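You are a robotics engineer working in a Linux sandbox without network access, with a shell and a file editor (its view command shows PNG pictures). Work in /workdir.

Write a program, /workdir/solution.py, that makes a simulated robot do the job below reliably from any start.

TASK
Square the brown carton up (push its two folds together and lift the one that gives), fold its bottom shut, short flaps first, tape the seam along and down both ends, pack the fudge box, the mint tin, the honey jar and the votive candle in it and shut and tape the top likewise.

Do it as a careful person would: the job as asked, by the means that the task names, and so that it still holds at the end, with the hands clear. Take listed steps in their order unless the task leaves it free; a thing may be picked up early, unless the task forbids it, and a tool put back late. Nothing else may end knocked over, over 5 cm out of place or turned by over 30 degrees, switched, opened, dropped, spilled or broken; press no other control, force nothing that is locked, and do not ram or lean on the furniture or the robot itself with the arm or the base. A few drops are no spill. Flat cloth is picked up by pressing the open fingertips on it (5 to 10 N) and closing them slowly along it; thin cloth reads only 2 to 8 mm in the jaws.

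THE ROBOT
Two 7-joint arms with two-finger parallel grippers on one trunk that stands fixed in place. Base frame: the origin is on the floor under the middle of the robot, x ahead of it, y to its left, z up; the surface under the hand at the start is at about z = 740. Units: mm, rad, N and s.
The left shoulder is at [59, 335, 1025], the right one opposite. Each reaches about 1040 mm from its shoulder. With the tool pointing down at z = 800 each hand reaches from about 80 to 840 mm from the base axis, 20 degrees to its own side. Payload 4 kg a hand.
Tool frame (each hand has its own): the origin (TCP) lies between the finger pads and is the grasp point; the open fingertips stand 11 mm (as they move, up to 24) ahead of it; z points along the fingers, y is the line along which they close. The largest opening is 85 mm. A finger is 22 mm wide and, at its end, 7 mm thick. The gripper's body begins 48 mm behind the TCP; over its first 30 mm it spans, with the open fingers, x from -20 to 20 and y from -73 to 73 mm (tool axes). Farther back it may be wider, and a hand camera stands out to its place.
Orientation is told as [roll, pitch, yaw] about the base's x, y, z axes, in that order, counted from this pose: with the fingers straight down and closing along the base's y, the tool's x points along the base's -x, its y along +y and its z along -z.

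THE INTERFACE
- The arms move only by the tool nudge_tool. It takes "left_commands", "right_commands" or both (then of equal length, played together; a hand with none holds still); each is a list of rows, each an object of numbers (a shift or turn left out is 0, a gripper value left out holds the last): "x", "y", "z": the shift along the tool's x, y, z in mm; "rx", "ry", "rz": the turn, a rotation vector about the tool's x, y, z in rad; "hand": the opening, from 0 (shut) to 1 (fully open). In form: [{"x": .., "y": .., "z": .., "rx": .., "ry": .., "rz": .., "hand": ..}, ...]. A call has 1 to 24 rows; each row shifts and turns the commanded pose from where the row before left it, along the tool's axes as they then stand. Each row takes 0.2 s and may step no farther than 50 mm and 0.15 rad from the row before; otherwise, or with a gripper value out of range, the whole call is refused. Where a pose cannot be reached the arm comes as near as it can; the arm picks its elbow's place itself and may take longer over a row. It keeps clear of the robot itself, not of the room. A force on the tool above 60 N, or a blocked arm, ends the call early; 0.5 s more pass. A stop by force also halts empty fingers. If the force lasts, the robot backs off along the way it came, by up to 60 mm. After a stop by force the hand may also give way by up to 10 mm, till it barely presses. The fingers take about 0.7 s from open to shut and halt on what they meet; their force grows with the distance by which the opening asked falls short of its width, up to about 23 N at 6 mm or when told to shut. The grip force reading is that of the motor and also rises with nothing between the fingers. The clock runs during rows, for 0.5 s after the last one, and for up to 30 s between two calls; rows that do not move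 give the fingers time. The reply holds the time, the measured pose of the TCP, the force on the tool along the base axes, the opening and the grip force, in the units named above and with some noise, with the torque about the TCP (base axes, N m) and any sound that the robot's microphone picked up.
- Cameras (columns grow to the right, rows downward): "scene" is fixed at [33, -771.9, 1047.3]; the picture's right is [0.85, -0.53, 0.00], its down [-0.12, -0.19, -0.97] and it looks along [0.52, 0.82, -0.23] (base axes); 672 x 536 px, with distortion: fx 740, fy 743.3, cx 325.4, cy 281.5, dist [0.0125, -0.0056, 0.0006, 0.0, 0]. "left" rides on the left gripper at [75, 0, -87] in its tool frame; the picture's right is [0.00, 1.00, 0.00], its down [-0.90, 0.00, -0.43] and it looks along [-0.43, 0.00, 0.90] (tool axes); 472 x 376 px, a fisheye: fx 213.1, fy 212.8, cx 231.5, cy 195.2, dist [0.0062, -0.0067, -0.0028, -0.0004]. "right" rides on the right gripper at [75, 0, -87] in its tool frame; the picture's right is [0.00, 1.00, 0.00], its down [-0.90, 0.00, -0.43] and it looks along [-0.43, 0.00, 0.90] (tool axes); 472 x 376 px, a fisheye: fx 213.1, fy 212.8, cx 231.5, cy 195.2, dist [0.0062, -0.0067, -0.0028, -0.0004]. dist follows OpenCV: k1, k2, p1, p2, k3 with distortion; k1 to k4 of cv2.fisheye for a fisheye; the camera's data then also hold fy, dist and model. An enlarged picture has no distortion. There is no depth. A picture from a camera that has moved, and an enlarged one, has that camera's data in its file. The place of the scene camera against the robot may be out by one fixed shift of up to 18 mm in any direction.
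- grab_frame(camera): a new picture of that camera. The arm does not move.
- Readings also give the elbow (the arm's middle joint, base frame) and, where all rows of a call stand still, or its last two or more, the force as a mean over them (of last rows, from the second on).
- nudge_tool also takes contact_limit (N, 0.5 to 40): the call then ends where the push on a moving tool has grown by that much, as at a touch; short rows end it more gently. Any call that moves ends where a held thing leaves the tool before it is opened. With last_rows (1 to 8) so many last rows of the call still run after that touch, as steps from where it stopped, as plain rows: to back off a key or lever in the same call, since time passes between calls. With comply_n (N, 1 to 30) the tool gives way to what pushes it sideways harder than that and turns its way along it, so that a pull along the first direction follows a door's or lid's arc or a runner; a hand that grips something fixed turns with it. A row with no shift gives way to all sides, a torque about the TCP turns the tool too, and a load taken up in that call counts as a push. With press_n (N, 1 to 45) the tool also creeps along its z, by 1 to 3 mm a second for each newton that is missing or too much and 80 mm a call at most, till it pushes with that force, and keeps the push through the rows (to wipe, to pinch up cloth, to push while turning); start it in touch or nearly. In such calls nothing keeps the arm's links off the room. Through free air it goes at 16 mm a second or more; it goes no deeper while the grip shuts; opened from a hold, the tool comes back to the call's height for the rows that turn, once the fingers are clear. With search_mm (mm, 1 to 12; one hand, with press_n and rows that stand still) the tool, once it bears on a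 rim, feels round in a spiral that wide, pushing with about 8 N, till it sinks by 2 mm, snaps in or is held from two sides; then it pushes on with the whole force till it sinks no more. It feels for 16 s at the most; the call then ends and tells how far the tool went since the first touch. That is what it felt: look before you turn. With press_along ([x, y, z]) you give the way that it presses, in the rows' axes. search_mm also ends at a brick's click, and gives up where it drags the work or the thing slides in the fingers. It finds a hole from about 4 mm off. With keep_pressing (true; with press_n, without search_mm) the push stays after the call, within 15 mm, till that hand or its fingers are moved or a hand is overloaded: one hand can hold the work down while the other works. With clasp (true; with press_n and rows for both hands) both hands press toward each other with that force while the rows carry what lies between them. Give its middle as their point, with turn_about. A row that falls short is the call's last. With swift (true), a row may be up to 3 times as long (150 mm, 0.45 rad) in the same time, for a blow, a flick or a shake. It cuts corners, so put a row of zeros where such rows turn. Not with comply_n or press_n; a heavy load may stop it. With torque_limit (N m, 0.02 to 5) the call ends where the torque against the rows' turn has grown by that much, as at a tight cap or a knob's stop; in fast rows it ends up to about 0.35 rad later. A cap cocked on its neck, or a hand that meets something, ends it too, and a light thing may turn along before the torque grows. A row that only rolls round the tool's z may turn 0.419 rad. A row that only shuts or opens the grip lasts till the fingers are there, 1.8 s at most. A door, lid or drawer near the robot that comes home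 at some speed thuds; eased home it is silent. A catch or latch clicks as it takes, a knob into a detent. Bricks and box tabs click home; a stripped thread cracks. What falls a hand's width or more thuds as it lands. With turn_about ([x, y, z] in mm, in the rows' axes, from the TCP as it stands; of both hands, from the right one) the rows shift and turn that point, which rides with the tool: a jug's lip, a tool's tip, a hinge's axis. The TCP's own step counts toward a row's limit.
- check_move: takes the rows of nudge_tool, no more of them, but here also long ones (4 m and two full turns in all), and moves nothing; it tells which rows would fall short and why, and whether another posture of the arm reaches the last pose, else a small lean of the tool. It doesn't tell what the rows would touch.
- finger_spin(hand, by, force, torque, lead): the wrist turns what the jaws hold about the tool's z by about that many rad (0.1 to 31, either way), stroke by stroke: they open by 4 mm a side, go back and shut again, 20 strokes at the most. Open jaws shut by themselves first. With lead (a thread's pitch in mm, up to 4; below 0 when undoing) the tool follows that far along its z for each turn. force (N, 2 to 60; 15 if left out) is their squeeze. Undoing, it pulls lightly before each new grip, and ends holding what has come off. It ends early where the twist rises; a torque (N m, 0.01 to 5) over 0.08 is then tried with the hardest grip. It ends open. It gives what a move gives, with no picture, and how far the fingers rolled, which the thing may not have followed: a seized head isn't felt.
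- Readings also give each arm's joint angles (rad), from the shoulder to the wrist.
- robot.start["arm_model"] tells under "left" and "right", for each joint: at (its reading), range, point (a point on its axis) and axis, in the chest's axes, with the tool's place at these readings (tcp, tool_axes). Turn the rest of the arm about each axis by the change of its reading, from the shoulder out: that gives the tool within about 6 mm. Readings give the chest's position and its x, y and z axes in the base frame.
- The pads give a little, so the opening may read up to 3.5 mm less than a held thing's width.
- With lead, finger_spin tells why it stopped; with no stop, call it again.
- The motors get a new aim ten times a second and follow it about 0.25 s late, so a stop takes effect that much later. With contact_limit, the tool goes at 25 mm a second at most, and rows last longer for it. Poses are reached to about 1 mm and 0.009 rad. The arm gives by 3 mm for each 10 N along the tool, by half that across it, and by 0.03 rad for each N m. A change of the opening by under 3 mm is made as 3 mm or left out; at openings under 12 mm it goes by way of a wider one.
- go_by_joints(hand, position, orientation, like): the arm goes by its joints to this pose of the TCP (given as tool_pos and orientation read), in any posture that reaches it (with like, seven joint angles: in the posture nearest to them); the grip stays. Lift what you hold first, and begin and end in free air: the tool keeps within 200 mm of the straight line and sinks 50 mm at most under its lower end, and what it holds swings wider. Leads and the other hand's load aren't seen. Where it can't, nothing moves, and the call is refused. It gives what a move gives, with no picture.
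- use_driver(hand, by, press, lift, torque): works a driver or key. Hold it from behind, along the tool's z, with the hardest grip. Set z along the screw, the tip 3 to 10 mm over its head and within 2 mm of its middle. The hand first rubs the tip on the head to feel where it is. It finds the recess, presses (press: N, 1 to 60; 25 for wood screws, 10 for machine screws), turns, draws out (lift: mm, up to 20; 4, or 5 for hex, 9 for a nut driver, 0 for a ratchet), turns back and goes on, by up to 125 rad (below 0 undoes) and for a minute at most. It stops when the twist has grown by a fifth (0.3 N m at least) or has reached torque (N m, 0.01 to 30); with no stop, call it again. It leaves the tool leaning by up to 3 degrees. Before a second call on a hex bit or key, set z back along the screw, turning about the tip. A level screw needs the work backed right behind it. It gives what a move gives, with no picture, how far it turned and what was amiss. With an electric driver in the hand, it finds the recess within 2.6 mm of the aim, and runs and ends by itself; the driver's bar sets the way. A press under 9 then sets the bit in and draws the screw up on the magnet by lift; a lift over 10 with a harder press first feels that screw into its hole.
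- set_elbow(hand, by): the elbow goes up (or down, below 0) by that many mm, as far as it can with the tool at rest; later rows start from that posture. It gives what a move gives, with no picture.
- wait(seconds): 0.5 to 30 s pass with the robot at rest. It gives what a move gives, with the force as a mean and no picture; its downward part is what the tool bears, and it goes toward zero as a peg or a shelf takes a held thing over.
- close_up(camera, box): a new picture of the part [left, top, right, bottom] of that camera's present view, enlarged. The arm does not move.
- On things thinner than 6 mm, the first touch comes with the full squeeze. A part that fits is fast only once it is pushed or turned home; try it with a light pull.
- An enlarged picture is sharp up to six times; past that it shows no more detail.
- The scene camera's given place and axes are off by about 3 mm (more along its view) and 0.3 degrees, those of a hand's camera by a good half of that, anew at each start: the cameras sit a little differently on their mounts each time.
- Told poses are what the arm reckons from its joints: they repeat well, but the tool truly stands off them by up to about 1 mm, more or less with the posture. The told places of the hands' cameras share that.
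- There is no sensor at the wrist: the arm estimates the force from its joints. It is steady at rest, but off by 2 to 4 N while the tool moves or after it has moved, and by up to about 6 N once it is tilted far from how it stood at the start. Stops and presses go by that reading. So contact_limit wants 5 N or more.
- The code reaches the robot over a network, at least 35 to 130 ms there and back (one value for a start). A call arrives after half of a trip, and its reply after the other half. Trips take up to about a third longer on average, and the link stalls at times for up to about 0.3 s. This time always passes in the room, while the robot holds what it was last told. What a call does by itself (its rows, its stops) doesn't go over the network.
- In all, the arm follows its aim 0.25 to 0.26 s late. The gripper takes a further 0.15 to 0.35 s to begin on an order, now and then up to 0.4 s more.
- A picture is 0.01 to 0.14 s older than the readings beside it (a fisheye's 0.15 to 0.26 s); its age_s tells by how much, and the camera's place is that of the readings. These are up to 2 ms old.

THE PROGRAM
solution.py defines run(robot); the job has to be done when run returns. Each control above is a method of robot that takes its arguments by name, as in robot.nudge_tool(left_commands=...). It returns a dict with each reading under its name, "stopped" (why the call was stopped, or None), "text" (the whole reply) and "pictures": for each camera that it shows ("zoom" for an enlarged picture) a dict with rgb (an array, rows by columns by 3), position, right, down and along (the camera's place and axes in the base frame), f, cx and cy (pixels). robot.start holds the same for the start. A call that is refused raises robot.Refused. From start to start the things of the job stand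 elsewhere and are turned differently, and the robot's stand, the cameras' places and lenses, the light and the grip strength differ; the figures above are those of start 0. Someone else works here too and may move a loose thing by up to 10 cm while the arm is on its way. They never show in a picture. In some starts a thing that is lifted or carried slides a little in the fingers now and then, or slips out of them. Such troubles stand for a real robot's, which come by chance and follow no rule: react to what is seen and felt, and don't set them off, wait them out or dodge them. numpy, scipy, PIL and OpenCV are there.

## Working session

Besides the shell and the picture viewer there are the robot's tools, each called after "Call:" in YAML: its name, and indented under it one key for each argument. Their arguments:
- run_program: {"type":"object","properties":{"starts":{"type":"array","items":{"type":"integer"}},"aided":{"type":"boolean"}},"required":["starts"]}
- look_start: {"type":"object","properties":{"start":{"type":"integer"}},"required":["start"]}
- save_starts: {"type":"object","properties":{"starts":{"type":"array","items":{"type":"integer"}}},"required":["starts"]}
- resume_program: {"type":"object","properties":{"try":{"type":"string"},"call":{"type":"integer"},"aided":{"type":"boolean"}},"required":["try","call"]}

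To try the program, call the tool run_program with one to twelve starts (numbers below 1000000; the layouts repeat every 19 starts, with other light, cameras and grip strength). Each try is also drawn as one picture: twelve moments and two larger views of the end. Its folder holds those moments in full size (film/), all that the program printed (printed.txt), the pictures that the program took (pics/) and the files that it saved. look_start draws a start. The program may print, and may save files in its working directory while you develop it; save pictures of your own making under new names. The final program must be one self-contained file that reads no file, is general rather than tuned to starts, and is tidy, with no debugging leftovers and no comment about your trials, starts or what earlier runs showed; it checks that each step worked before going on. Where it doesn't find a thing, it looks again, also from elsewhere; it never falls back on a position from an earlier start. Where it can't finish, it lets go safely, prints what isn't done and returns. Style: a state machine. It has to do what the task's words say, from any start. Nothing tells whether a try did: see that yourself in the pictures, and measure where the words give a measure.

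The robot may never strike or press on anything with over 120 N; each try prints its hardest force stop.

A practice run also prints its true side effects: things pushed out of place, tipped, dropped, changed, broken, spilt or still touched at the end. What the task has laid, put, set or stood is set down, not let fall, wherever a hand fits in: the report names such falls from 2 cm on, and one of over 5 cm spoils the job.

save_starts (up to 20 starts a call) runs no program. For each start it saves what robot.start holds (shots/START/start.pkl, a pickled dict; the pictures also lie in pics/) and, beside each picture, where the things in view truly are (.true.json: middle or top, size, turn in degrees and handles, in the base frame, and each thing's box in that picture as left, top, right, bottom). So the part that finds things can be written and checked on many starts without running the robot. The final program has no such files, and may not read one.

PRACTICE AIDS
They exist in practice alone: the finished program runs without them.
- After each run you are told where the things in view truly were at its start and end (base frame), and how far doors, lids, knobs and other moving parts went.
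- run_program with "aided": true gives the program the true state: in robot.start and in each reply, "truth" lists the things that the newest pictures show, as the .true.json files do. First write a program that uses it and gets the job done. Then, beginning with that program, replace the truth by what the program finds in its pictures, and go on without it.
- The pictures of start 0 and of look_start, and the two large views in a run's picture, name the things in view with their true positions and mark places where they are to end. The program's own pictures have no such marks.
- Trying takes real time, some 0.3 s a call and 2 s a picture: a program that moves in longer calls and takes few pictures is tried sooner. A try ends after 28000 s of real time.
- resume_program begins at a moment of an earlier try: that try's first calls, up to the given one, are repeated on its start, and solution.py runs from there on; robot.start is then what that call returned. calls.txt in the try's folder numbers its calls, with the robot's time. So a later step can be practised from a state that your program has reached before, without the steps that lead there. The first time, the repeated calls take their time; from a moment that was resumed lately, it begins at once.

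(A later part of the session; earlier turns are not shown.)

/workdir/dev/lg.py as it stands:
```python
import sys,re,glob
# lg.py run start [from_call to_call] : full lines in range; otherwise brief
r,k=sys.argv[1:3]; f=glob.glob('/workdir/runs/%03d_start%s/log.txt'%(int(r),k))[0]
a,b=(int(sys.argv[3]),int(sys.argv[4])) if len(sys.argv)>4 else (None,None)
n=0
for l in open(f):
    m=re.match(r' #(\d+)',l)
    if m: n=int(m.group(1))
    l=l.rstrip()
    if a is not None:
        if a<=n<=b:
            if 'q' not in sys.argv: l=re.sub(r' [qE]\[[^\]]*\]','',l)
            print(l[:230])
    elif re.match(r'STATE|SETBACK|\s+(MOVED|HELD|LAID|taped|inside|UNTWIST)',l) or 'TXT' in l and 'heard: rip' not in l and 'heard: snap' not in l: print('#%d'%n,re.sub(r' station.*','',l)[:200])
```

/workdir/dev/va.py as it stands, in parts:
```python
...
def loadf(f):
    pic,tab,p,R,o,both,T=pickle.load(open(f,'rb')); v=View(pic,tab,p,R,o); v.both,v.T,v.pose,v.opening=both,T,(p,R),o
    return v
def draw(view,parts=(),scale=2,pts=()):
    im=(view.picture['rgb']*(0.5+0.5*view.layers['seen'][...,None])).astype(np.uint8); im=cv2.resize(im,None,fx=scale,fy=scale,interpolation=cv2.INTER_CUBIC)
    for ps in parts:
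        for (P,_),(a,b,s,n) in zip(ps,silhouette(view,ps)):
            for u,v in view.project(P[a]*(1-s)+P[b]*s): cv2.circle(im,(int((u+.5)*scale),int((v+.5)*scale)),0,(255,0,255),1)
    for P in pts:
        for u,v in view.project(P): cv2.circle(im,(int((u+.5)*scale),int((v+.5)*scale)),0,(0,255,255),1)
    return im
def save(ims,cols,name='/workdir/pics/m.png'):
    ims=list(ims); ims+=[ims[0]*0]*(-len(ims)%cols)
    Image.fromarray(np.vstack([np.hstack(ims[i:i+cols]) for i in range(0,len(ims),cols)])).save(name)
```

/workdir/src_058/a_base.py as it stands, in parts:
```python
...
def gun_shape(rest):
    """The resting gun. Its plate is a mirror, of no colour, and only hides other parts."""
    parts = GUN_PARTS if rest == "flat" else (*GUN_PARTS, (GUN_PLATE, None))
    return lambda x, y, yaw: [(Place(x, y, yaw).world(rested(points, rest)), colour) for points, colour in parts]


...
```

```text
truly, at the start (base frame, mm): brown carton middle [566.0, 84.0, 742.0], turned -95.0 degrees; fudge box middle [519.0, 400.0, 755.0], turned -129.0 degrees; brown carton inside top [522.0, 87.0, 818.0], turned -95.0 degrees; mint tin middle [371.0, 146.0, 752.0], turned 138.0 degrees; honey jar middle [661.0, 245.0, 761.0], turned 72.0 degrees; votive candle middle [583.0, 252.0, 759.0], turned 179.0 degrees; brown carton back wall middle [554.0, -66.0, 751.0], turned to 178.0 degrees (shut 90.0, open 0.0); brown carton right wall middle [551.0, -101.0, 744.0], turned to 2.0 degrees (shut 90.0, open 0.0); brown carton back bottom flap middle [465.0, -58.0, 751.0], turned to 0.0 degrees (shut 90.0, open 0.0); brown carton right bottom flap middle [466.0, -94.0, 744.0], turned to -0.0 degrees (shut 90.0, open 0.0); brown carton back top flap middle [642.0, -73.0, 751.0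], turned to 0.0 degrees (shut 90.0, open 0.0); brown carton right top flap middle [635.0, -108.0, 744.0], turned to -0.0 degrees (shut 90.0, open 0.0); leaflet middle [809.0, -126.0, 873.0], turned -90.0 degrees; brown carton front bottom flap middle [478.0, 91.0, 742.0], turned to 0.0 degrees (shut 90.0, open 0.0); brown carton left wall middle [569.0, 119.0, 748.0], turned to 2.0 degrees (shut 90.0, open 0.0); brown carton front top flap middle [655.0, 76.0, 742.0], turned to 0.0 degrees (shut 90.0, open 0.0)
truly, at the end (base frame, mm): brown carton middle [515.0, -165.0, 792.0], turned -90.0 degrees; green tape gun middle [526.0, -407.0, 769.0], turned 27.0 degrees; brown carton right top flap middle [436.0, -242.0, 839.0], turned to 90.6 degrees (shut 90.0, open 0.0); brown carton left top flap middle [440.0, -95.0, 837.0], turned to 92.7 degrees (shut 90.0, open 0.0); brown carton right wall middle [438.0, -280.0, 792.0], turned to 87.4 degrees (shut 90.0, open 0.0); brown carton left wall middle [438.0, -56.0, 792.0], turned to 87.4 degrees (shut 90.0, open 0.0); brown carton back top flap middle [399.0, -171.0, 843.0], turned to 90.2 degrees (shut 90.0, open 0.0); brown carton front top flap middle [477.0, -165.0, 843.0], turned to 90.4 degrees (shut 90.0, open 0.0)
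truly, parts that move: brown carton back wall turns from 90 (shut) to 0 (open) degrees: 178 at the start, 45 to 178 on the way, 92.6 at the end; brown carton right wall turns from 90 (shut) to 0 (open) degrees: 2 at the start, 2 to 135 on the way, 87.4 at the end; brown carton back bottom flap turns from 90 (shut) to 0 (open) degrees: 0 at the start, 0 to 90.3 on the way, 90 at the end; brown carton right bottom flap turns from 90 (shut) to 0 (open) degrees: -0 at the start, -0.1 to 151.6 on the way, 89.7 at the end; brown carton back top flap turns from 90 (shut) to 0 (open) degrees: 0 at the start, 0 to 90.4 on the way, 90.2 at the end; brown carton right top flap turns from 90 (shut) to 0 (open) degrees: -0 at the start, -0.1 to 150.6 on the way, 90.6 at the end; brown carton front bottom flap turns from 90 (shut) to 0 (open) degrees: 0 at the start, 0 to 90.4 on the way, 90 at the end; brown carton left wall turns from 90 (shut) to 0 (open) degrees: 2 at the start, 2 to 135 on the way, 87.4 at the end
tape (bottom): stopped in row 2 (right hand): the arm was blocked (arm near the robot's body); the commanded pose is now the measured one
The carton is packed and taped.

start 48: the program ran to its end; ended at 637 s after 328 calls; force stops 0; side effects: none; picture: runs/059_start48/film.png
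truly, at the start (base frame, mm): brown carton middle [494.0, -64.0, 742.0], turned -96.0 degrees; fudge box middle [671.0, 163.0, 755.0], turned -94.0 degrees; brown carton inside top [450.0, -59.0, 818.0], turned -96.0 degrees; mint tin middle [508.0, 191.0, 752.0], turned 98.0 degrees; honey jar middle [660.0, 296.0, 761.0], turned 48.0 degrees; votive candle middle [502.0, 307.0, 759.0], turned 74.0 degrees; brown carton back wall middle [478.0, -213.0, 751.0], turned to 178.0 degrees (shut 90.0, open 0.0); brown carton back top flap middle [566.0, -222.0, 751.0], turned to 0.0 degrees (shut 90.0, open 0.0); brown carton front top flap middle [582.0, -73.0, 742.0], turned to 0.0 degrees (shut 90.0, open 0.0); brown carton back bottom flap middle [390.0, -204.0, 751.0], turned to 0.0 degrees (shut 90.0, open 0.0); brown carton left wall middle [498.0, -29.0, 748.0], turned to 2.0 degrees (shut 90.0, open 0.0); brown carton left top flap middle [582.0, -38.0, 748.0], turned to 0.0 degrees (shut 90.0, open 0.0); brown carton front bottom flap middle [406.0, -55.0, 742.0], turned to 0.0 degrees (shut 90.0, open 0.0); brown carton left bottom flap middle [413.0, -20.0, 748.0], turned to 0.0 degrees (shut 90.0, open 0.0); green tape gun middle [573.0, -411.0, 769.0], turned -6.0 degrees; leaflet middle [853.0, 1.0, 873.0], turned -87.0 degrees
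truly, at the end (base frame, mm): brown carton middle [521.0, -183.0, 792.0], turned -89.0 degrees; brown carton right top flap middle [444.0, -261.0, 839.0], turned to 90.6 degrees (shut 90.0, open 0.0); brown carton left top flap middle [444.0, -114.0, 838.0], turned to 91.9 degrees (shut 90.0, open 0.0); brown carton right wall middle [446.0, -299.0, 792.0], turned to 87.4 degrees (shut 90.0, open 0.0); brown carton left wall middle [442.0, -75.0, 792.0], turned to 87.4 degrees (shut 90.0, open 0.0); green tape gun middle [576.0, -407.0, 769.0], turned -4.0 degrees; brown carton back top flap middle [405.0, -191.0, 843.0], turned to 90.2 degrees (shut 90.0, open 0.0); brown carton front top flap middle [483.0, -183.0, 843.0], turned to 90.3 degrees (shut 90.0, open 0.0)
truly, parts that move: brown carton back wall turns from 90 (shut) to 0 (open) degrees: 178 at the start, 45 to 178 on the way, 92.6 at the end; brown carton back top flap turns from 90 (shut) to 0 (open) degrees: 0 at the start, 0 to 90.4 on the way, 90.2 at the end; brown carton front top flap turns from 90 (shut) to 0 (open) degrees: 0 at the start, 0 to 90.4 on the way, 90.3 at the end; brown carton back bottom flap turns from 90 (shut) to 0 (open) degrees: 0 at the start, 0 to 90.4 on the way, 90 at the end; brown carton left wall turns from 90 (shut) to 0 (open) degrees: 2 at the start, 2 to 135 on the way, 87.4 at the end; brown carton left top flap turns from 90 (shut) to 0 (open) degrees: 0 at the start, 0 to 152.7 on the way, 91.9 at the end; brown carton front bottom flap turns from 90 (shut) to 0 (open) degrees: 0 at the start, 0 to 90.3 on the way, 90 at the end; brown carton left bottom flap turns from 90 (shut) to 0 (open) degrees: 0 at the start, 0 to 150.8 on the way, 89.7 at the end
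The carton is packed and taped.

start 49: the program ran to its end; ended at 770 s after 383 calls; force stops 0; side effects: none; picture: runs/059_start49/film.png
truly, at the start (base frame, mm): brown carton middle [345.0, -185.0, 742.0], turned -77.0 degrees; fudge box middle [286.0, 29.0, 755.0], turned -17.0 degrees; brown carton inside top [302.0, -195.0, 818.0], turned -77.0 degrees; mint tin middle [517.0, 77.0, 752.0], turned -99.0 degrees; honey jar middle [345.0, 124.0, 761.0], turned -25.0 degrees; votive candle middle [482.0, -32.0, 759.0], turned -95.0 degrees; green tape gun middle [391.0, -519.0, 769.0], turned -16.0 degrees; brown carton back top flap middle [466.0, -310.0, 751.0], turned to 0.0 degrees (shut 90.0, open 0.0); brown carton right wall middle [388.0, -365.0, 744.0], turned to 2.0 degrees (shut 90.0, open 0.0); brown carton back wall middle [380.0, -331.0, 751.0], turned to 178.0 degrees (shut 90.0, open 0.0); brown carton left top flap middle [420.0, -131.0, 748.0], turned to 0.0 degrees (shut 90.0, open 0.0); leaflet middle [720.0, -260.0, 873.0], turned -90.0 degrees; brown carton left wall middle [337.0, -151.0, 748.0], turned to 2.0 degrees (shut 90.0, open 0.0); brown carton right bottom flap middle [305.0, -384.0, 744.0], turned to -0.0 degrees (shut 90.0, open 0.0); brown carton front top flap middle [431.0, -164.0, 742.0], turned to 0.0 degrees (shut 90.0, open 0.0); brown carton back bottom flap middle [293.0, -351.0, 751.0], turned to 0.0 degrees (shut 90.0, open 0.0)
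truly, at the end (base frame, mm): brown carton middle [518.0, -236.0, 792.0], turned -91.0 degrees; green tape gun middle [393.0, -520.0, 769.0], turned -15.0 degrees; brown carton right top flap middle [439.0, -312.0, 839.0], turned to 90.7 degrees (shut 90.0, open 0.0); brown carton left top flap middle [445.0, -164.0, 837.0], turned to 92.9 degrees (shut 90.0, open 0.0); brown carton right wall middle [439.0, -350.0, 792.0], turned to 87.4 degrees (shut 90.0, open 0.0); brown carton left wall middle [444.0, -126.0, 792.0], turned to 87.4 degrees (shut 90.0, open 0.0); brown carton back top flap middle [403.0, -240.0, 843.0], turned to 90.2 degrees (shut 90.0, open 0.0); brown carton front top flap middle [480.0, -236.0, 843.0], turned to 90.4 degrees (shut 90.0, open 0.0)
truly, parts that move: brown carton back top flap turns from 90 (shut) to 0 (open) degrees: 0 at the start, 0 to 90.3 on the way, 90.2 at the end; brown carton right wall turns from 90 (shut) to 0 (open) degrees: 2 at the start, 2 to 135 on the way, 87.4 at the end; brown carton back wall turns from 90 (shut) to 0 (open) degrees: 178 at the start, 45 to 178 on the way, 92.6 at the end; brown carton left top flap turns from 90 (shut) to 0 (open) degrees: 0 at the start, 0 to 154.4 on the way, 92.9 at the end; brown carton left wall turns from 90 (shut) to 0 (open) degrees: 2 at the start, 2 to 135 on the way, 87.4 at the end; brown carton right bottom flap turns from 90 (shut) to 0 (open) degrees: -0 at the start, -0 to 151.3 on the way, 89.7 at the end; brown carton front top flap turns from 90 (shut) to 0 (open) degrees: 0 at the start, -1.5 to 90.4 on the way, 90.4 at the end; brown carton back bottom flap turns from 90 (shut) to 0 (open) degrees: 0 at the start, 0 to 90.3 on the way, 90 at the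 end
pack (top): the mint tin slipped out of the right hand
pack (top): the votive candle met something on its way into the carton
The carton is packed and taped.
```

```bash
cd /workdir; python3 dev/lg.py 59 46 | sed -n '/spot_gun/,$p' | cut -c1-170 | head -70
```

```text
#66 STATE spot_gun bottom call 66 carton [ 441.5 -198.1    4.1]
#69 STATE tape bottom call 69 carton [ 441.5 -198.1    4.1]
#77     HELD green tape gun [-63.2  16.6  75.9] tilt 0
#79     TXT stopped in row 5 (right hand): the held thing left the tool; the commanded pose is now the measured one
#79 SETBACK Setback('the tape gun slipped out of the right hand')
#79     LAID green tape gun None [ 386. -491.  769.] yaw 11.0 tilt 0
#83 STATE spot_gun bottom call 83 carton [ 441.5 -198.1    4.1]
#86 STATE tape bottom call 86 carton [ 441.5 -198.1    4.1]
#94     HELD green tape gun [-66.5  16.9   6.9] tilt 1
#96     HELD green tape gun [-67.5  17.9  12.3] tilt 5
#99     HELD green tape gun [-56.9  17.2  57.5] tilt 47
#101     HELD green tape gun [120.1 115.7 322.3] tilt 106
#102     TXT heard: thud
#102     TXT stopped in row 13 (right hand): the held thing left the tool; the commanded pose is now the measured one
#102     HELD green tape gun [188.3 118.6 348. ] tilt 90
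#102 SETBACK Setback('the tape gun slipped out of the right hand')
#102     LAID green tape gun None [ 668. -648.  793.] yaw -173.0 tilt 90
#106 STATE spot_gun bottom call 106 carton [ 441.5 -198.1    4.1]
#109 SETBACK Setback('the tape gun does not lie where it did')
#112 STATE seek_gun bottom call 112 carton [ 441.5 -198.1    4.1]
#134    UNTWIST right [1.325, -0.546, 1.405, 1.599, 0.536, 1.635, 0.087]
#138 STATE topple_gun bottom call 138 carton [ 441.5 -198.1    4.1]
#141     MOVED green tape gun [ 668. -648.  793.] [ 664. -604.  803.] yaw 174.0 tilt 42
#143     MOVED green tape gun [ 664. -604.  803.] [ 663. -594.  793.] yaw 171.0 tilt 43
#144     MOVED green tape gun [ 663. -594.  793.] [ 667. -542.  770.] yaw 169.0 tilt 1
#147 STATE spot_gun bottom call 147 carton [ 441.5 -198.1    4.1]
#153 STATE tape bottom call 153 carton [ 441.5 -198.1    4.1]
#161     HELD green tape gun [-67.6  17.4   6.4] tilt 2
#163     HELD green tape gun [ -30.9 -105.8  349.9] tilt 120
#164     TXT heard: thud
#164     TXT stopped in row 7 (right hand): the held thing left the tool; the commanded pose is now the measured one
#164     HELD green tape gun [ -22.5 -134.7  371.1] tilt 176
#164 SETBACK Setback('the tape gun slipped out of the right hand')
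#164     LAID green tape gun None [ 550. -344.  767.] yaw 170.0 tilt 176
#168 STATE spot_gun bottom call 168 carton [ 441.5 -198.1    4.1]
#171 SETBACK Setback('the tape gun does not lie where it did')
#174 STATE seek_gun bottom call 174 carton [ 441.5 -198.1    4.1]
#181 STATE flip_gun bottom call 181 carton [ 441.5 -198.1    4.1]
#182     MOVED leaflet [ 729. -150.  873.] [ 738. -149.  873.] yaw -88.0 tilt 0
#183     MOVED leaflet [ 738. -149.  873.] [ 757. -144.  873.] yaw -83.0 tilt 0
#185     HELD green tape gun [103.8  17.4 102.2] tilt 141
#187     HELD green tape gun [101.2  16.5 105.7] tilt 138
#188     HELD green tape gun [-37.5  18.2 148.4] tilt 143
#189     HELD green tape gun [-44.6  17.5 145.8] tilt 140
#189     HELD green tape gun [-49.3  17.6 145. ] tilt 69
#193     HELD green tape gun [-131.8   17.2   33.6] tilt 5
#194     HELD green tape gun [-131.7   17.3    7.4] tilt 6
#195     LAID green tape gun None [ 394. -491.  769.] yaw 11.0 tilt 0
#198 STATE spot_gun bottom call 198 carton [ 441.5 -198.1    4.1]
#201 STATE tape bottom call 201 carton [ 441.5 -198.1    4.1]
#209     HELD green tape gun [-66.8  17.2   7.9] tilt 1
#214     HELD green tape gun [-57.6  17.5  57.6] tilt 47
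#228 SETBACK Setback('the tape has not taken on the end wall')
#234     HELD green tape gun [-67.8  17.3   8.4] tilt 0
#235     LAID green tape gun None [ 395. -488.  769.] yaw 12.0 tilt 0
#238 STATE spot_gun bottom call 238 carton [ 441.5 -198.1    4.1]
#241 STATE tape bottom call 241 carton [ 441.5 -198.1    4.1]
#249     HELD green tape gun [-66.9  17.5   6.6] tilt 0
#254     HELD green tape gun [-56.8  17.3  58. ] tilt 47
#268 SETBACK Setback('the tape has not taken on the end wall')
#274     HELD green tape gun [-67.6  16.9  10.1] tilt 0
#275     LAID green tape gun None [ 396. -488.  769.] yaw 13.0 tilt 0
#278 STATE spot_gun bottom call 278 carton [ 441.5 -198.1    4.1]
#281 STATE tape bottom call 281 carton [ 441.5 -198.1    4.1]
#289     HELD green tape gun [-66.9  17.8   5.8] tilt 1
#294     HELD green tape gun [-57.6  17.4  57.2] tilt 47
#308 SETBACK Setback('the tape has not taken on the end wall')
#314     HELD green tape gun [-67.8  17.7   9.8] tilt 1
#315     LAID green tape gun None [ 397. -485.  769.] yaw 14.0 tilt 0
#318 STATE spot_gun bottom call 318 carton [ 441.5 -198.1    4.1]
```

```bash
cd /workdir; python3 dev/lg.py 59 44 | sed -n '/spot_gun/,/turn_over/p' | cut -c1-170 | head -50; echo; python3 dev/lg.py 59 43 | sed -n '/spot_gun/,$p' | cut -c1-170 | head -40
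```

```text
#55 STATE spot_gun bottom call 55 carton [ 443.8 -194.6    4. ]
#58 STATE tape bottom call 58 carton [ 443.8 -194.6    4. ]
#66     HELD green tape gun [-69.6  17.3   9.5] tilt 2
#68     HELD green tape gun [ 36.8 -40.3 316.6] tilt 0
#69     TXT stopped in row 4 (right hand): the held thing left the tool; the commanded pose is now the measured one
#69 SETBACK Setback('the tape gun slipped out of the right hand')
#69     LAID green tape gun None [ 346. -619.  769.] yaw 4.0 tilt 0
#73 STATE spot_gun bottom call 73 carton [ 443.8 -194.6    4. ]
#79 STATE tape bottom call 79 carton [ 443.8 -194.6    4. ]
#87     HELD green tape gun [-69.2  17.    9. ] tilt 2
#89     HELD green tape gun [-62.9  17.4  51. ] tilt 38
#90     HELD green tape gun [-54.2  17.1  65.4] tilt 49
#101     HELD green tape gun [-55.2  25.3  62.4] tilt 92
#103     HELD green tape gun [-57.1  28.8  59. ] tilt 87
#104     HELD green tape gun [-69.4  17.   45.1] tilt 71
#109     TXT right hand out of reach, approached as far as the arm can: row 1
#118 SETBACK Setback('the tape was not heard to part')
#121     HELD green tape gun [-68.6  17.1  48.9] tilt 32
#122     HELD green tape gun [-61.7  17.6  62.7] tilt 42
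#124     HELD green tape gun [-74.1  17.2  11.5] tilt 0
#125     LAID green tape gun None [ 447. -539.  769.] yaw 11.0 tilt 0
#128 STATE check_tape bottom call 128 carton [ 443.8 -194.6    4. ]
#137    taped 0.05
#137 SETBACK Setback('the tape does not lie on the seam')
#140 STATE spot_gun bottom call 140 carton [ 428.3 -209.9   -3.3]
#143 STATE tape bottom call 143 carton [ 428.3 -209.9   -3.3]
#151     HELD green tape gun [-70.3  17.9  10.6] tilt 4
#153     HELD green tape gun [-61.   17.6  59.2] tilt 44
#175     TXT right hand out of reach, approached as far as the arm can: row 1
#182     HELD green tape gun [-57.4  16.9  69.8] tilt 49
#185     HELD green tape gun [-74.6  17.6  11.3] tilt 0
#186     LAID green tape gun None [ 453. -539.  769.] yaw 13.0 tilt 0
#189 STATE check_tape bottom call 189 carton [ 428.3 -209.9   -3.3]
#198    taped 1.00
#198    taped 1.00
#198    taped 1.00
#198 STATE turn_over bottom call 198 carton [ 429.8 -209.7   -2.9]
#340 STATE spot_gun top call 340 carton [ 454.5 -195.6    0.9]
#343 STATE tape top call 343 carton [ 454.5 -195.6    0.9]
#351     HELD green tape gun [-70.4  16.7  10.8] tilt 3
#353     HELD green tape gun [-60.2  17.5  59.7] tilt 44
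#374     TXT right hand out of reach, approached as far as the arm can: row 1
#377     HELD green tape gun [-63.8  17.5  64.4] tilt 89
#384     HELD green tape gun [-76.2  17.2   9.3] tilt 0
#385     LAID green tape gun None [ 460. -538.  769.] yaw 13.0 tilt 0
#388 STATE check_tape top call 388 carton [ 454.5 -195.6    0.9]
#397    taped 1.00
#397    taped 1.00
#397    taped 1.00
#397 STATE finish top call 397 carton [ 454.8 -195.3    1. ]

#66 STATE spot_gun bottom call 66 carton [ 444.8 -244.3    3.2]
#70 STATE tape bottom call 70 carton [ 444.8 -244.3    3.2]
#78     HELD green tape gun [-65.5  17.4   6.6] tilt 1
#83     HELD green tape gun [-56.1  17.4  57.2] tilt 47
#101     TXT right hand out of reach, approached as far as the arm can: row 1
#110     TXT heard: thud, thud
#110     TXT stopped in row 6 (right hand): the held thing left the tool; the commanded pose is now the measured one
#110 SETBACK Setback('the tape gun slipped out of the right hand')
#114 STATE check_tape bottom call 114 carton [ 444.8 -244.3    3.2]
#119     LAID green tape gun None [ 575. -621.  769.] yaw 141.0 tilt 0
#123    taped 1.00
#123    taped 1.00
#123    taped 1.00
#123 STATE spot_gun bottom call 123 carton [ 447.3 -245.7    3.7]
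#126 SETBACK Setback('the tape gun does not lie where it did')
#129 STATE seek_gun bottom call 129 carton [ 447.3 -245.7    3.7]
#136 STATE spot_gun bottom call 136 carton [ 447.3 -245.7    3.7]
#139 STATE tape bottom call 139 carton [ 447.3 -245.7    3.7]
#146 SETBACK Setback('the tape gun has been moved')
#149 STATE spot_gun bottom call 149 carton [ 447.3 -245.7    3.7]
#152 SETBACK Setback('the tape gun does not lie where it did')
#155 STATE seek_gun bottom call 155 carton [ 447.3 -245.7    3.7]
#162 STATE spot_gun bottom call 162 carton [ 447.3 -245.7    3.7]
#165 STATE tape bottom call 165 carton [ 447.3 -245.7    3.7]
#172 SETBACK Setback('the tape gun has been moved')
#175 STATE spot_gun bottom call 175 carton [ 447.3 -245.7    3.7]
#178 STATE tape bottom call 178 carton [ 447.3 -245.7    3.7]
#185 SETBACK Setback('the tape gun has been moved')
#188 STATE spot_gun bottom call 188 carton [ 447.3 -245.7    3.7]
#191 STATE tape bottom call 191 carton [ 447.3 -245.7    3.7]
#198 SETBACK Setback('the tape gun has been moved')
#201 STATE spot_gun bottom call 201 carton [ 447.3 -245.7    3.7]
#204 STATE tape bottom call 204 carton [ 447.3 -245.7    3.7]
#211 SETBACK Setback('the tape gun has been moved')
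#214 STATE spot_gun bottom call 214 carton [ 447.3 -245.7    3.7]
#217 STATE tape bottom call 217 carton [ 447.3 -245.7    3.7]
#224 SETBACK Setback('the tape gun has been moved')
#227 STATE spot_gun bottom call 227 carton [ 447.3 -245.7    3.7]
#230 STATE tape bottom call 230 carton [ 447.3 -245.7    3.7]
#237 SETBACK Setback('the tape gun has been moved')
```

```bash
cd /workdir; python3 dev/lg.py 59 43 106 111 | cut -c1-200; python3 dev/lg.py 59 43 136 146 | grep -v "s0\.[0-3]" | cut -c1-200; ls runs/059_start43/ | grep -E "v_14|v_17"; echo; python3 dev/lg.py 59 44 87 118 | cut -c1-170
```

```text
 #106 t215 lay_tape:1465  R F[-2 1 -3] e[4 -1 -0] g22 C(450 -248 866) y4 t90 bb=90 fb=90 lb=91 rb=92 rw=87
 #107 t219 lay_tape:1466  R F[0 2 -4] e[2 1 -1] g22 C(450 -248 866) y4 t90 bb=90 fb=90 lb=91 rb=92 rw=87
    TXT heard: snap
 #108 t220 lay_tape:1467  L F[2 -0 -2] e[1 0 1] g0 C(450 -248 866) y4 t90 bb=90 fb=90 lb=91 rb=92 rw=87
 #109 t223 return_gun:1370  R F[1 2 -2] e[-0 -0 -1] g22 C(450 -248 866) y4 t90 bb=90 fb=90 lb=91 rb=92 rw=87
 #110 t225 return_gun:1373  R F[-0 3 1] e[23 59 5] g0 C(450 -248 866) y4 t90 bb=90 fb=90 lb=91 rb=92 rw=87
    TXT heard: thud, thud
    TXT stopped in row 6 (right hand): the held thing left the tool; the commanded pose is now the measured one
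SETBACK Setback('the tape gun slipped out of the right hand')
 #136 pic right C(450 -248 866) y4 t90 bb=90 fb=90 lb=91 rb=92 rw=87
   fit gun_shape [ 736.  -707.5  -39.1] s0.54 d [1.  1.  0.5]
   fit gun_shape [ 570.3 -618.5  141.6] s0.79 d [0.2 0.2 0.1]
   fit gun_shape [ 715.4 -736.5  -39. ] s0.49 d [1.  0.8 0.5]
   fit gun_shape [ 721.5 -719.3  -38.6] s0.65 d [0.8 0.9 0.5]
   fit gun_shape [ 724.2 -714.6  -36.4] s0.54 d [1.  1.4 0.7]
STATE spot_gun bottom call 136 carton [ 447.3 -245.7    3.7] station [ 450. -250.    0.]
 #137 t266 spot_gun:1265  L F[0 0 -0] e[0 -0 -0] g85 R F[1 0 1] e[0 0 1] g55 C(450 -248 866) y4 t90 fb=90 lb=91 rb=92 rw=87
 #139 pic right C(450 -248 866) y4 t90 fb=90 lb=91 rb=92 rw=87
   fit gun_shape [ 733.  -702.3  -39.4] s0.43 d [0.8 0.9 0.5]
   fit gun_shape [ 558.6 -604.6  141.2] s0.44 d [0.6 0.6 0.2]
   fit gun_shape [ 708.8 -726.4  -39.7] s0.47 d [1.  0.8 0.6]
   fit gun_shape [ 596.  -589.4  140.7] s0.45 d [1.  0.8 0.5]
   fit gun_shape [ 710.8 -706.9  -40.3] s0.50 d [1.  1.  0.6]
STATE tape bottom call 139 carton [ 447.3 -245.7    3.7] station [ 450. -250.    0.]
 #140 t268 take_gun:1342  R F[1 -1 0] e[0 0 0] g55 C(450 -248 866) y4 t90 fb=90 lb=91 rb=92 rw=87
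 #141 t274 feel_down:1329  R F[1 0 3] e[-0 0 -0] g55 C(450 -248 866) y4 t90 fb=90 lb=91 rb=92 rw=87
 #143 pic right C(450 -248 866) y4 t90 fb=90 lb=91 rb=92 rw=87
   fit gun_shape [ 552.4 -600.3  141.3] s0.70 d [1.2 1.5 0.5]
 #144 t278 feel_down:1329  R F[-1 -2 -1] e[0 0 -1] g55 C(450 -248 866) y4 t90 fb=90 lb=91 rb=92 rw=87
 #146 pic right C(450 -248 866) y4 t90 fb=90 lb=91 rb=92 rw=87
   fit gun_shape [ 572.4 -615.5  140.9] s0.90 d [0.9 1.  0.5]
SETBACK Setback('the tape gun has been moved')
v_143_right.pkl
v_146_right.pkl
v_172_right.pkl
v_178_right.pkl

 #87 t158 shut_on_gun:1334  R F[0 1 -0] e[0 -0 0] g22 C(442 -196 866) y4 t90 bb=50 fb=51 lb=91 rb=92 rw=87
    HELD green tape gun [-69.2  17.    9. ] tilt 2
 #89 t162 take_gun:1349  R F[2 -1 -5] e[0 0 -0] g22 C(442 -196 866) y4 t90 bb=50 fb=51 lb=91 rb=92 rw=87
    HELD green tape gun [-62.9  17.4  51. ] tilt 38
 #90 t164 take_gun:1350  R F[3 0 -6] e[-0 1 -1] g22  y4 t90 bb=50 fb=51 lb=91
    HELD green tape gun [-54.2  17.1  65.4] tilt 49
 #91 t167 tip_gun:1359  R F[1 -1 -3] e[0 1 -0] g22 C(442 -196 866) y4 t90 bb=50 fb=51 lb=91 rb=92 rw=87
 #92 t170 tip_gun:1360  L F[0 1 -1] e[-0 -0 1] g0 C(442 -196 866) y4 t90 bb=50 fb=51 lb=91 rb=92 rw=87
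 #93 t173 tip_gun:1361  L F[0 1 0] e[-1 -0 -0] g0 C(442 -196 866) y4 t90 bb=50 fb=51 lb=91 rb=92 rw=87
 #94 t174 tip_gun:1362  L F[1 1 -1] e[-0 0 -0] g0 C(442 -196 866) y4 t90 bb=50 fb=51 lb=91 rb=92 rw=87
 #95 t177 tip_gun:1363  R F[2 0 -6] e[-0 -1 -0] g22 C(428 -210 866) y-3 t90 bb=50 fb=51 lb=91 rb=92 rw=87
 #96 t180 measure_gun:1393  L F[1 2 -2] e[-1 1 0] g85 R F[-2 0 -5] e[-1 0 -0] g22 C(428 -210 866) y-3 t90 bb=50 fb=51 lb=91 rb=92 rw=87
 #98 pic left C(428 -210 866) y-3 t90 bb=50 fb=51 lb=91 rb=92 rw=87
   fit held_gun_shape [-56.7  18.   68.9  48.6] s0.69 d [0.5 0.8 0.5 0.1]
 #99 t185 lay_tape:1435  L F[-0 -2 1] e[0 -1 -0] g75 R F[1 -0 1] e[1 -1 1] g22 C(428 -210 866) y-3 t90 bb=50 fb=51 lb=91 rb=92 rw=87
 #100 t190 lay_tape:1438  L F[-1 4 16] e[1 1 11] g26 C(428 -210 866) y-3 t90 bb=90 fb=90 lb=91 rb=91 rw=87
 #101 t191 lay_tape:1442  R F[2 -9 -2] e[-2 -6 0] g22 C(428 -210 866) y-3 t90 bb=90 fb=90 lb=91 rb=91 rw=87
    HELD green tape gun [-55.2  25.3  62.4] tilt 92
 #102 t192 lay_tape:1443  R F[-2 -10 -3] e[-2 -8 0] g25 C(429 -209 866) y-3 t90 bb=90 fb=90 lb=91 rb=91 rw=87
 #103 t194 lay_tape:1445  R F[-2 -8 -2] e[-2 -5 -1] g26 C(429 -209 866) y-3 t90 bb=90 fb=90 lb=91 rb=91 rw=87
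    TXT heard: rip
    HELD green tape gun [-57.1  28.8  59. ] tilt 87
 #104 t198 lay_tape:1449  R F[2 -14 11] e[-0 -12 11] g26 C(428 -209 866) y-3 t90 bb=90 fb=90 lb=91 rb=91 rw=87
    TXT heard: rip, rip
    HELD green tape gun [-69.4  17.   45.1] tilt 71
 #105 t199 lay_tape:1452  R F[0 -0 -3] e[-1 -2 2] g22 C(429 -209 866) y-3 t90 bb=90 fb=90 lb=91 rb=91 rw=87
 #106 t202 lay_tape:1453  L F[1 1 -2] e[0 0 1] g0 C(428 -209 866) y-3 t90 bb=90 fb=90 lb=91 rb=91 rw=87
 #107 t204 lay_tape:1454  L F[1 5 16] e[2 1 12] g0  y-3 t90 bb=90 fb=90 lb=91 rb=91
 #108 t208 lay_tape:1455  R F[-1 0 -1] e[-0 -2 6] g22  y-3 t90 bb=90 fb=90 lb=91 rb=91
    TXT heard: snap
 #109 t210 lay_tape:1456  R F[0 0 -2] e[-0 -2 6] g22  y-3 t90 bb=90 fb=90 lb=91 rb=91
    TXT right hand out of reach, approached as far as the arm can: row 1
 #110 t214 lay_tape:1457  R F[-2 -1 -2] e[0 -1 8] g22  y-3 t90 bb=90 fb=90 lb=91 rb=91
 #111 t216 lay_tape:1460  R F[-2 -0 -2] e[-1 -0 8] g22  y-3 t90 bb=90 fb=90 lb=91 rb=91
 #112 t217 lay_tape:1461  R F[-2 0 -2] e[-0 0 8] g22  y-3 t90 bb=90 fb=90 lb=91 rb=91
 #113 t218 lay_tape:1461  R F[-1 3 -3] e[-1 -0 8] g22  y-3 t90 bb=90 fb=90 lb=91 rb=91
 #114 t219 lay_tape:1463  R F[-2 1 -2] e[-1 0 8] g22  y-3 t90 bb=90 fb=90 lb=91 rb=91
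 #115 t222 lay_tape:1464  R F[-1 1 -3] e[-1 -1 7] g22  y-3 t90 bb=90 fb=90 lb=91 rb=91
 #116 t223 lay_tape:1465  R F[-1 0 -2] e[-0 -1 7] g22  y-3 t90 bb=90 fb=90 lb=91 rb=91
 #117 t226 lay_tape:1466  R F[-1 -0 -1] e[0 -4 2] g22  y-3 t90 bb=90 fb=90 lb=91 rb=91
 #118 t227 lay_tape:1467  L F[0 2 -2] e[0 1 0] g0 C(427 -210 866) y-3 t90 bb=90 fb=90 lb=91 rb=91 rw=88
SETBACK Setback('the tape was not heard to part')
```

```bash
cd /workdir; python3 dev/lg.py 59 46 160 190 | grep -v "fit gun" | cut -c1-170; cat dev/va.py
```

```text
 #160 pic right
 #161 t281 shut_on_gun:1334  R F[-0 1 1] e[-0 -0 0] g22
    HELD green tape gun [-67.6  17.4   6.4] tilt 2
 #163 t286 take_gun:1349  R F[-0 1 -3] e[1 -0 0] g22
    HELD green tape gun [ -30.9 -105.8  349.9] tilt 120
 #164 t289 take_gun:1350  R F[-1 1 1] e[1 -0 2] g0
    TXT heard: thud
    TXT stopped in row 7 (right hand): the held thing left the tool; the commanded pose is now the measured one
    HELD green tape gun [ -22.5 -134.7  371.1] tilt 176
SETBACK Setback('the tape gun slipped out of the right hand')
    LAID green tape gun None [ 550. -344.  767.] yaw 170.0 tilt 176
 #167 t292 rise:917  L F[1 0 -0] e[0 0 0] g85
 #168 t293 rise:917  R F[-1 1 1] e[0 0 0] g0
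STATE spot_gun bottom call 168 carton [ 441.5 -198.1    4.1] station [ 440. -200.    0.]
 #169 t294 spot_gun:1265  L F[-0 1 -1] e[0 0 0] g85 R F[0 1 0] e[1 0 2] g55
 #171 pic right C(440 -165 866) y11 t90 bb=48 fb=51 lb=89 rb=92 rw=87
SETBACK Setback('the tape gun does not lie where it did')
 #173 t298 rise:917  L F[-0 1 -1] e[0 0 0] g85 C(440 -165 866) y11 t90 bb=48 fb=51 lb=89 rb=92 rw=87
 #174 t300 rise:917  R F[-0 1 -0] e[0 1 -0] g55 C(440 -165 866) y11 t90 bb=48 fb=51 lb=89 rb=92 rw=87
STATE seek_gun bottom call 174 carton [ 441.5 -198.1    4.1] station [ 440. -200.    0.]
 #175 t303 overviews:961  L F[-0 0 0] e[-0 0 0] g85 R F[0 1 1] e[0 -1 -1] g85 C(440 -165 866) y11 t90 bb=48 fb=51 lb=89 rb=92 rw=87
 #177 pic left C(440 -165 866) y11 t90 bb=48 fb=51 lb=89 rb=92 rw=87
 #178 pic right C(440 -165 866) y11 t90 bb=48 fb=51 lb=89 rb=92 rw=87
 #179 t308 look_down:946  L F[-0 1 1] e[-1 -0 0] g85 R F[-1 1 -0] e[-1 0 0] g85 C(440 -165 866) y11 t90 bb=48 fb=51 lb=89 rb=92 rw=87
 #181 pic right C(440 -165 866) y11 t90 bb=48 fb=51 lb=89 rb=92 rw=87
STATE flip_gun bottom call 181 carton [ 441.5 -198.1    4.1] station [ 440. -200.    0.]
 #182 t315 flip_gun:1317  R F[1 -0 1] e[0 0 -1] g55 C(440 -165 866) y11 t90 bb=48 lb=89 rb=92 rw=87
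    MOVED leaflet [ 729. -150.  873.] [ 738. -149.  873.] yaw -88.0 tilt 0
 #183 t316 flip_gun:1317  R F[1 -1 0] e[0 0 -1] g55 C(440 -165 866) y11 t90 lb=89 rb=92 rw=87
    MOVED leaflet [ 738. -149.  873.] [ 757. -144.  873.] yaw -83.0 tilt 0
 #184 t319 feel_down:1329  R F[-2 -0 3] e[0 0 2] g55 C(440 -165 866) y11 t90 lb=89 rb=92 rw=87
 #185 t321 shut_on_gun:1334  R F[-0 0 1] e[1 0 1] g22 C(440 -165 866) y11 t90 lb=89 rb=92 rw=87
    HELD green tape gun [103.8  17.4 102.2] tilt 141
 #187 t327 flip_gun:1320  R F[0 1 -4] e[1 1 -1] g22 C(440 -162 866) y11 t90 bb=48 fb=51 lb=89 rb=92 rw=87
    HELD green tape gun [101.2  16.5 105.7] tilt 138
 #188 t332 flip_gun:1322  R F[-1 1 -5] e[1 -0 -1] g22  y27 t90 bb=47 fb=51 lb=89 rb=92
    HELD green tape gun [-37.5  18.2 148.4] tilt 143
 #189 t336 flip_gun:1322  R F[-1 1 -2] e[0 -0 -1] g22  y27 t90 bb=47 fb=51 lb=89 rb=92
    HELD green tape gun [-44.6  17.5 145.8] tilt 140
    HELD green tape gun [-49.3  17.6 145. ] tilt 69
# offline helpers: load saved views
import sys,pickle,glob
exec(open('/workdir/src/a_base.py').read()+open('/workdir/src/b_vision.py').read())
from PIL import Image
np.set_printoptions(precision=2,suppress=True,linewidth=200)
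def load(run,call,hand=None):
    f=glob.glob('/workdir/runs/%03d_*/v_%03d_%s.pkl'%(run,call,hand or '*'))[0]
    return loadf(f)
def loadf(f):
    pic,tab,p,R,o,both,T=pickle.load(open(f,'rb')); v=View(pic,tab,p,R,o); v.both,v.T,v.pose,v.opening=both,T,(p,R),o
    return v
def draw(view,parts=(),scale=2,pts=()):
    im=(view.picture['rgb']*(0.5+0.5*view.layers['seen'][...,None])).astype(np.uint8); im=cv2.resize(im,None,fx=scale,fy=scale,interpolation=cv2.INTER_CUBIC)
    for ps in parts:
        for (P,_),(a,b,s,n) in zip(ps,silhouette(view,ps)):
            for u,v in view.project(P[a]*(1-s)+P[b]*s): cv2.circle(im,(int((u+.5)*scale),int((v+.5)*scale)),0,(255,0,255),1)
    for P in pts:
        for u,v in view.project(P): cv2.circle(im,(int((u+.5)*scale),int((v+.5)*scale)),0,(0,255,255),1)
    return im
def save(ims,cols,name='/workdir/pics/m.png'):
    ims=list(ims); ims+=[ims[0]*0]*(-len(ims)%cols)
    Image.fromarray(np.vstack([np.hstack(ims[i:i+cols]) for i in range(0,len(ims),cols)])).save(name)
```

```bash
cd /workdir/dev; cat > /tmp/v.py <<'EOF'
from va import *
ims=[]
for c,pl in ((136,(570.3,-618.5,141.6)),(139,(558.6,-604.6,141.2)),(143,(552.4,-600.3,141.3)),(146,(572.4,-615.5,140.9))):
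    f=sorted(glob.glob('/workdir/runs/059_start43/v_%03d_right.pkl'%c))[0]
    v=loadf(f); ims.append(draw(v,[gun_shape('flat')(*pl)],scale=1.5))
save(ims,2)
EOF
PYTHONPATH=. python3 /tmp/v.py
```

```text
Traceback (most recent call last):
  File "/tmp/v.py", line 1, in <module>
    from va import *
  File "/workdir/dev/va.py", line 3, in <module>
    exec(open('/workdir/src/a_base.py').read()+open('/workdir/src/b_vision.py').read())
    ~~~~^^^^^^^^^^^^^^^^^^^^^^^^^^^^^^^^^^^^^^^^^^^^^^^^^^^^^^^^^^^^^^^^^^^^^^^^^^^^^^^
  File "<string>", line 13, in <module>
ModuleNotFoundError: No module named 'cv2'
```

View /workdir/pics/m.png

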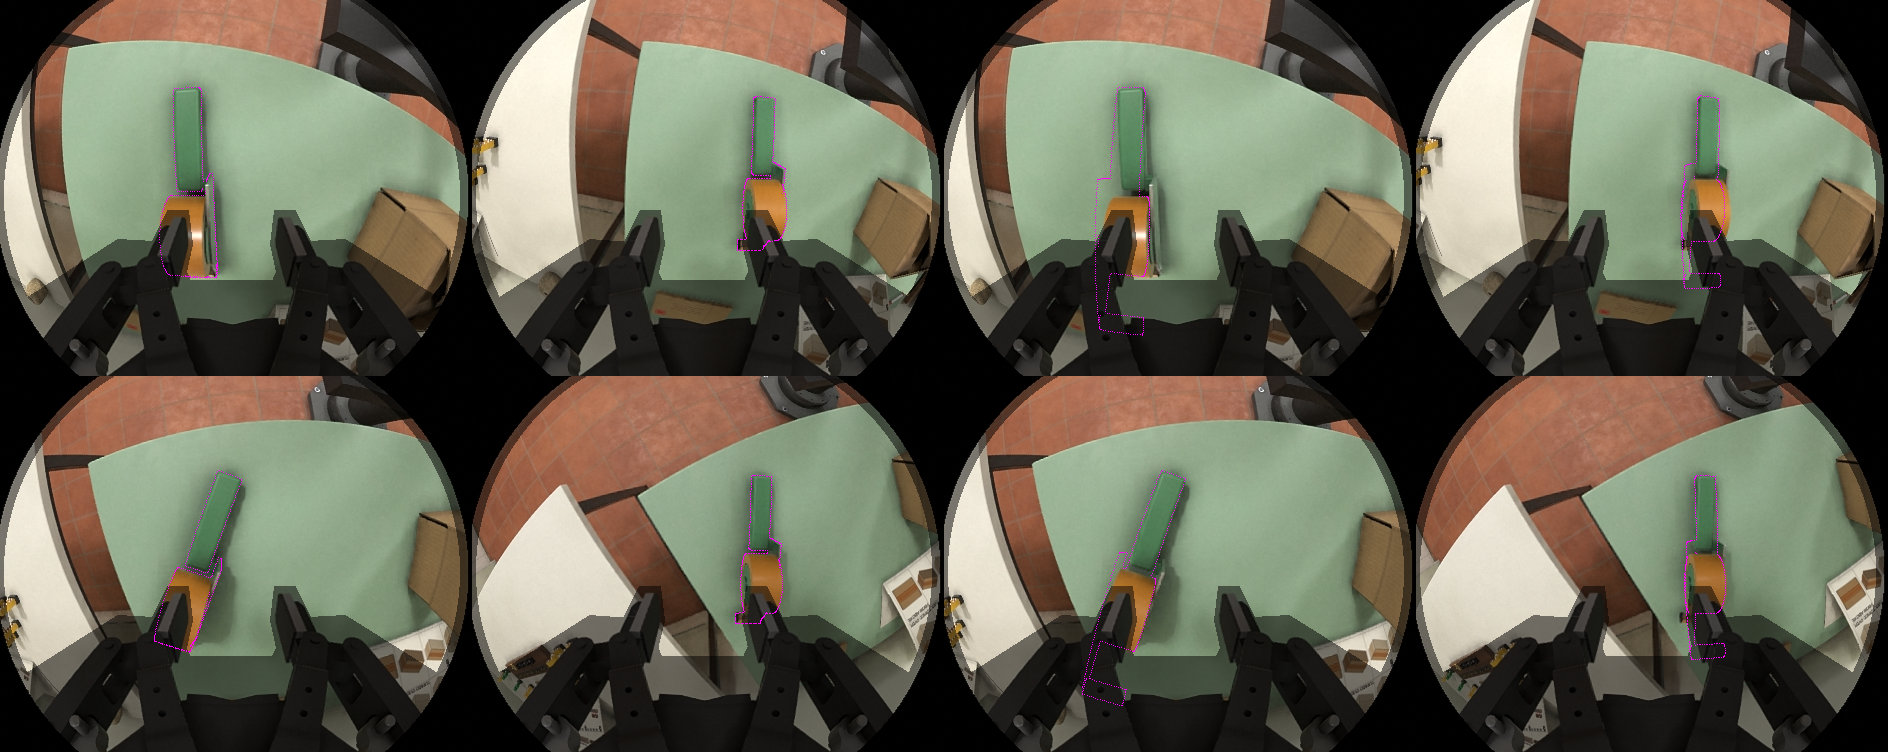

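```bash
cd /workdir/dev; cp /tmp/v.py v1.py; sed -i 's/scale=1.5/scale=1.25/' v1.py; python3 v1.py
```

```text
(no output)
```

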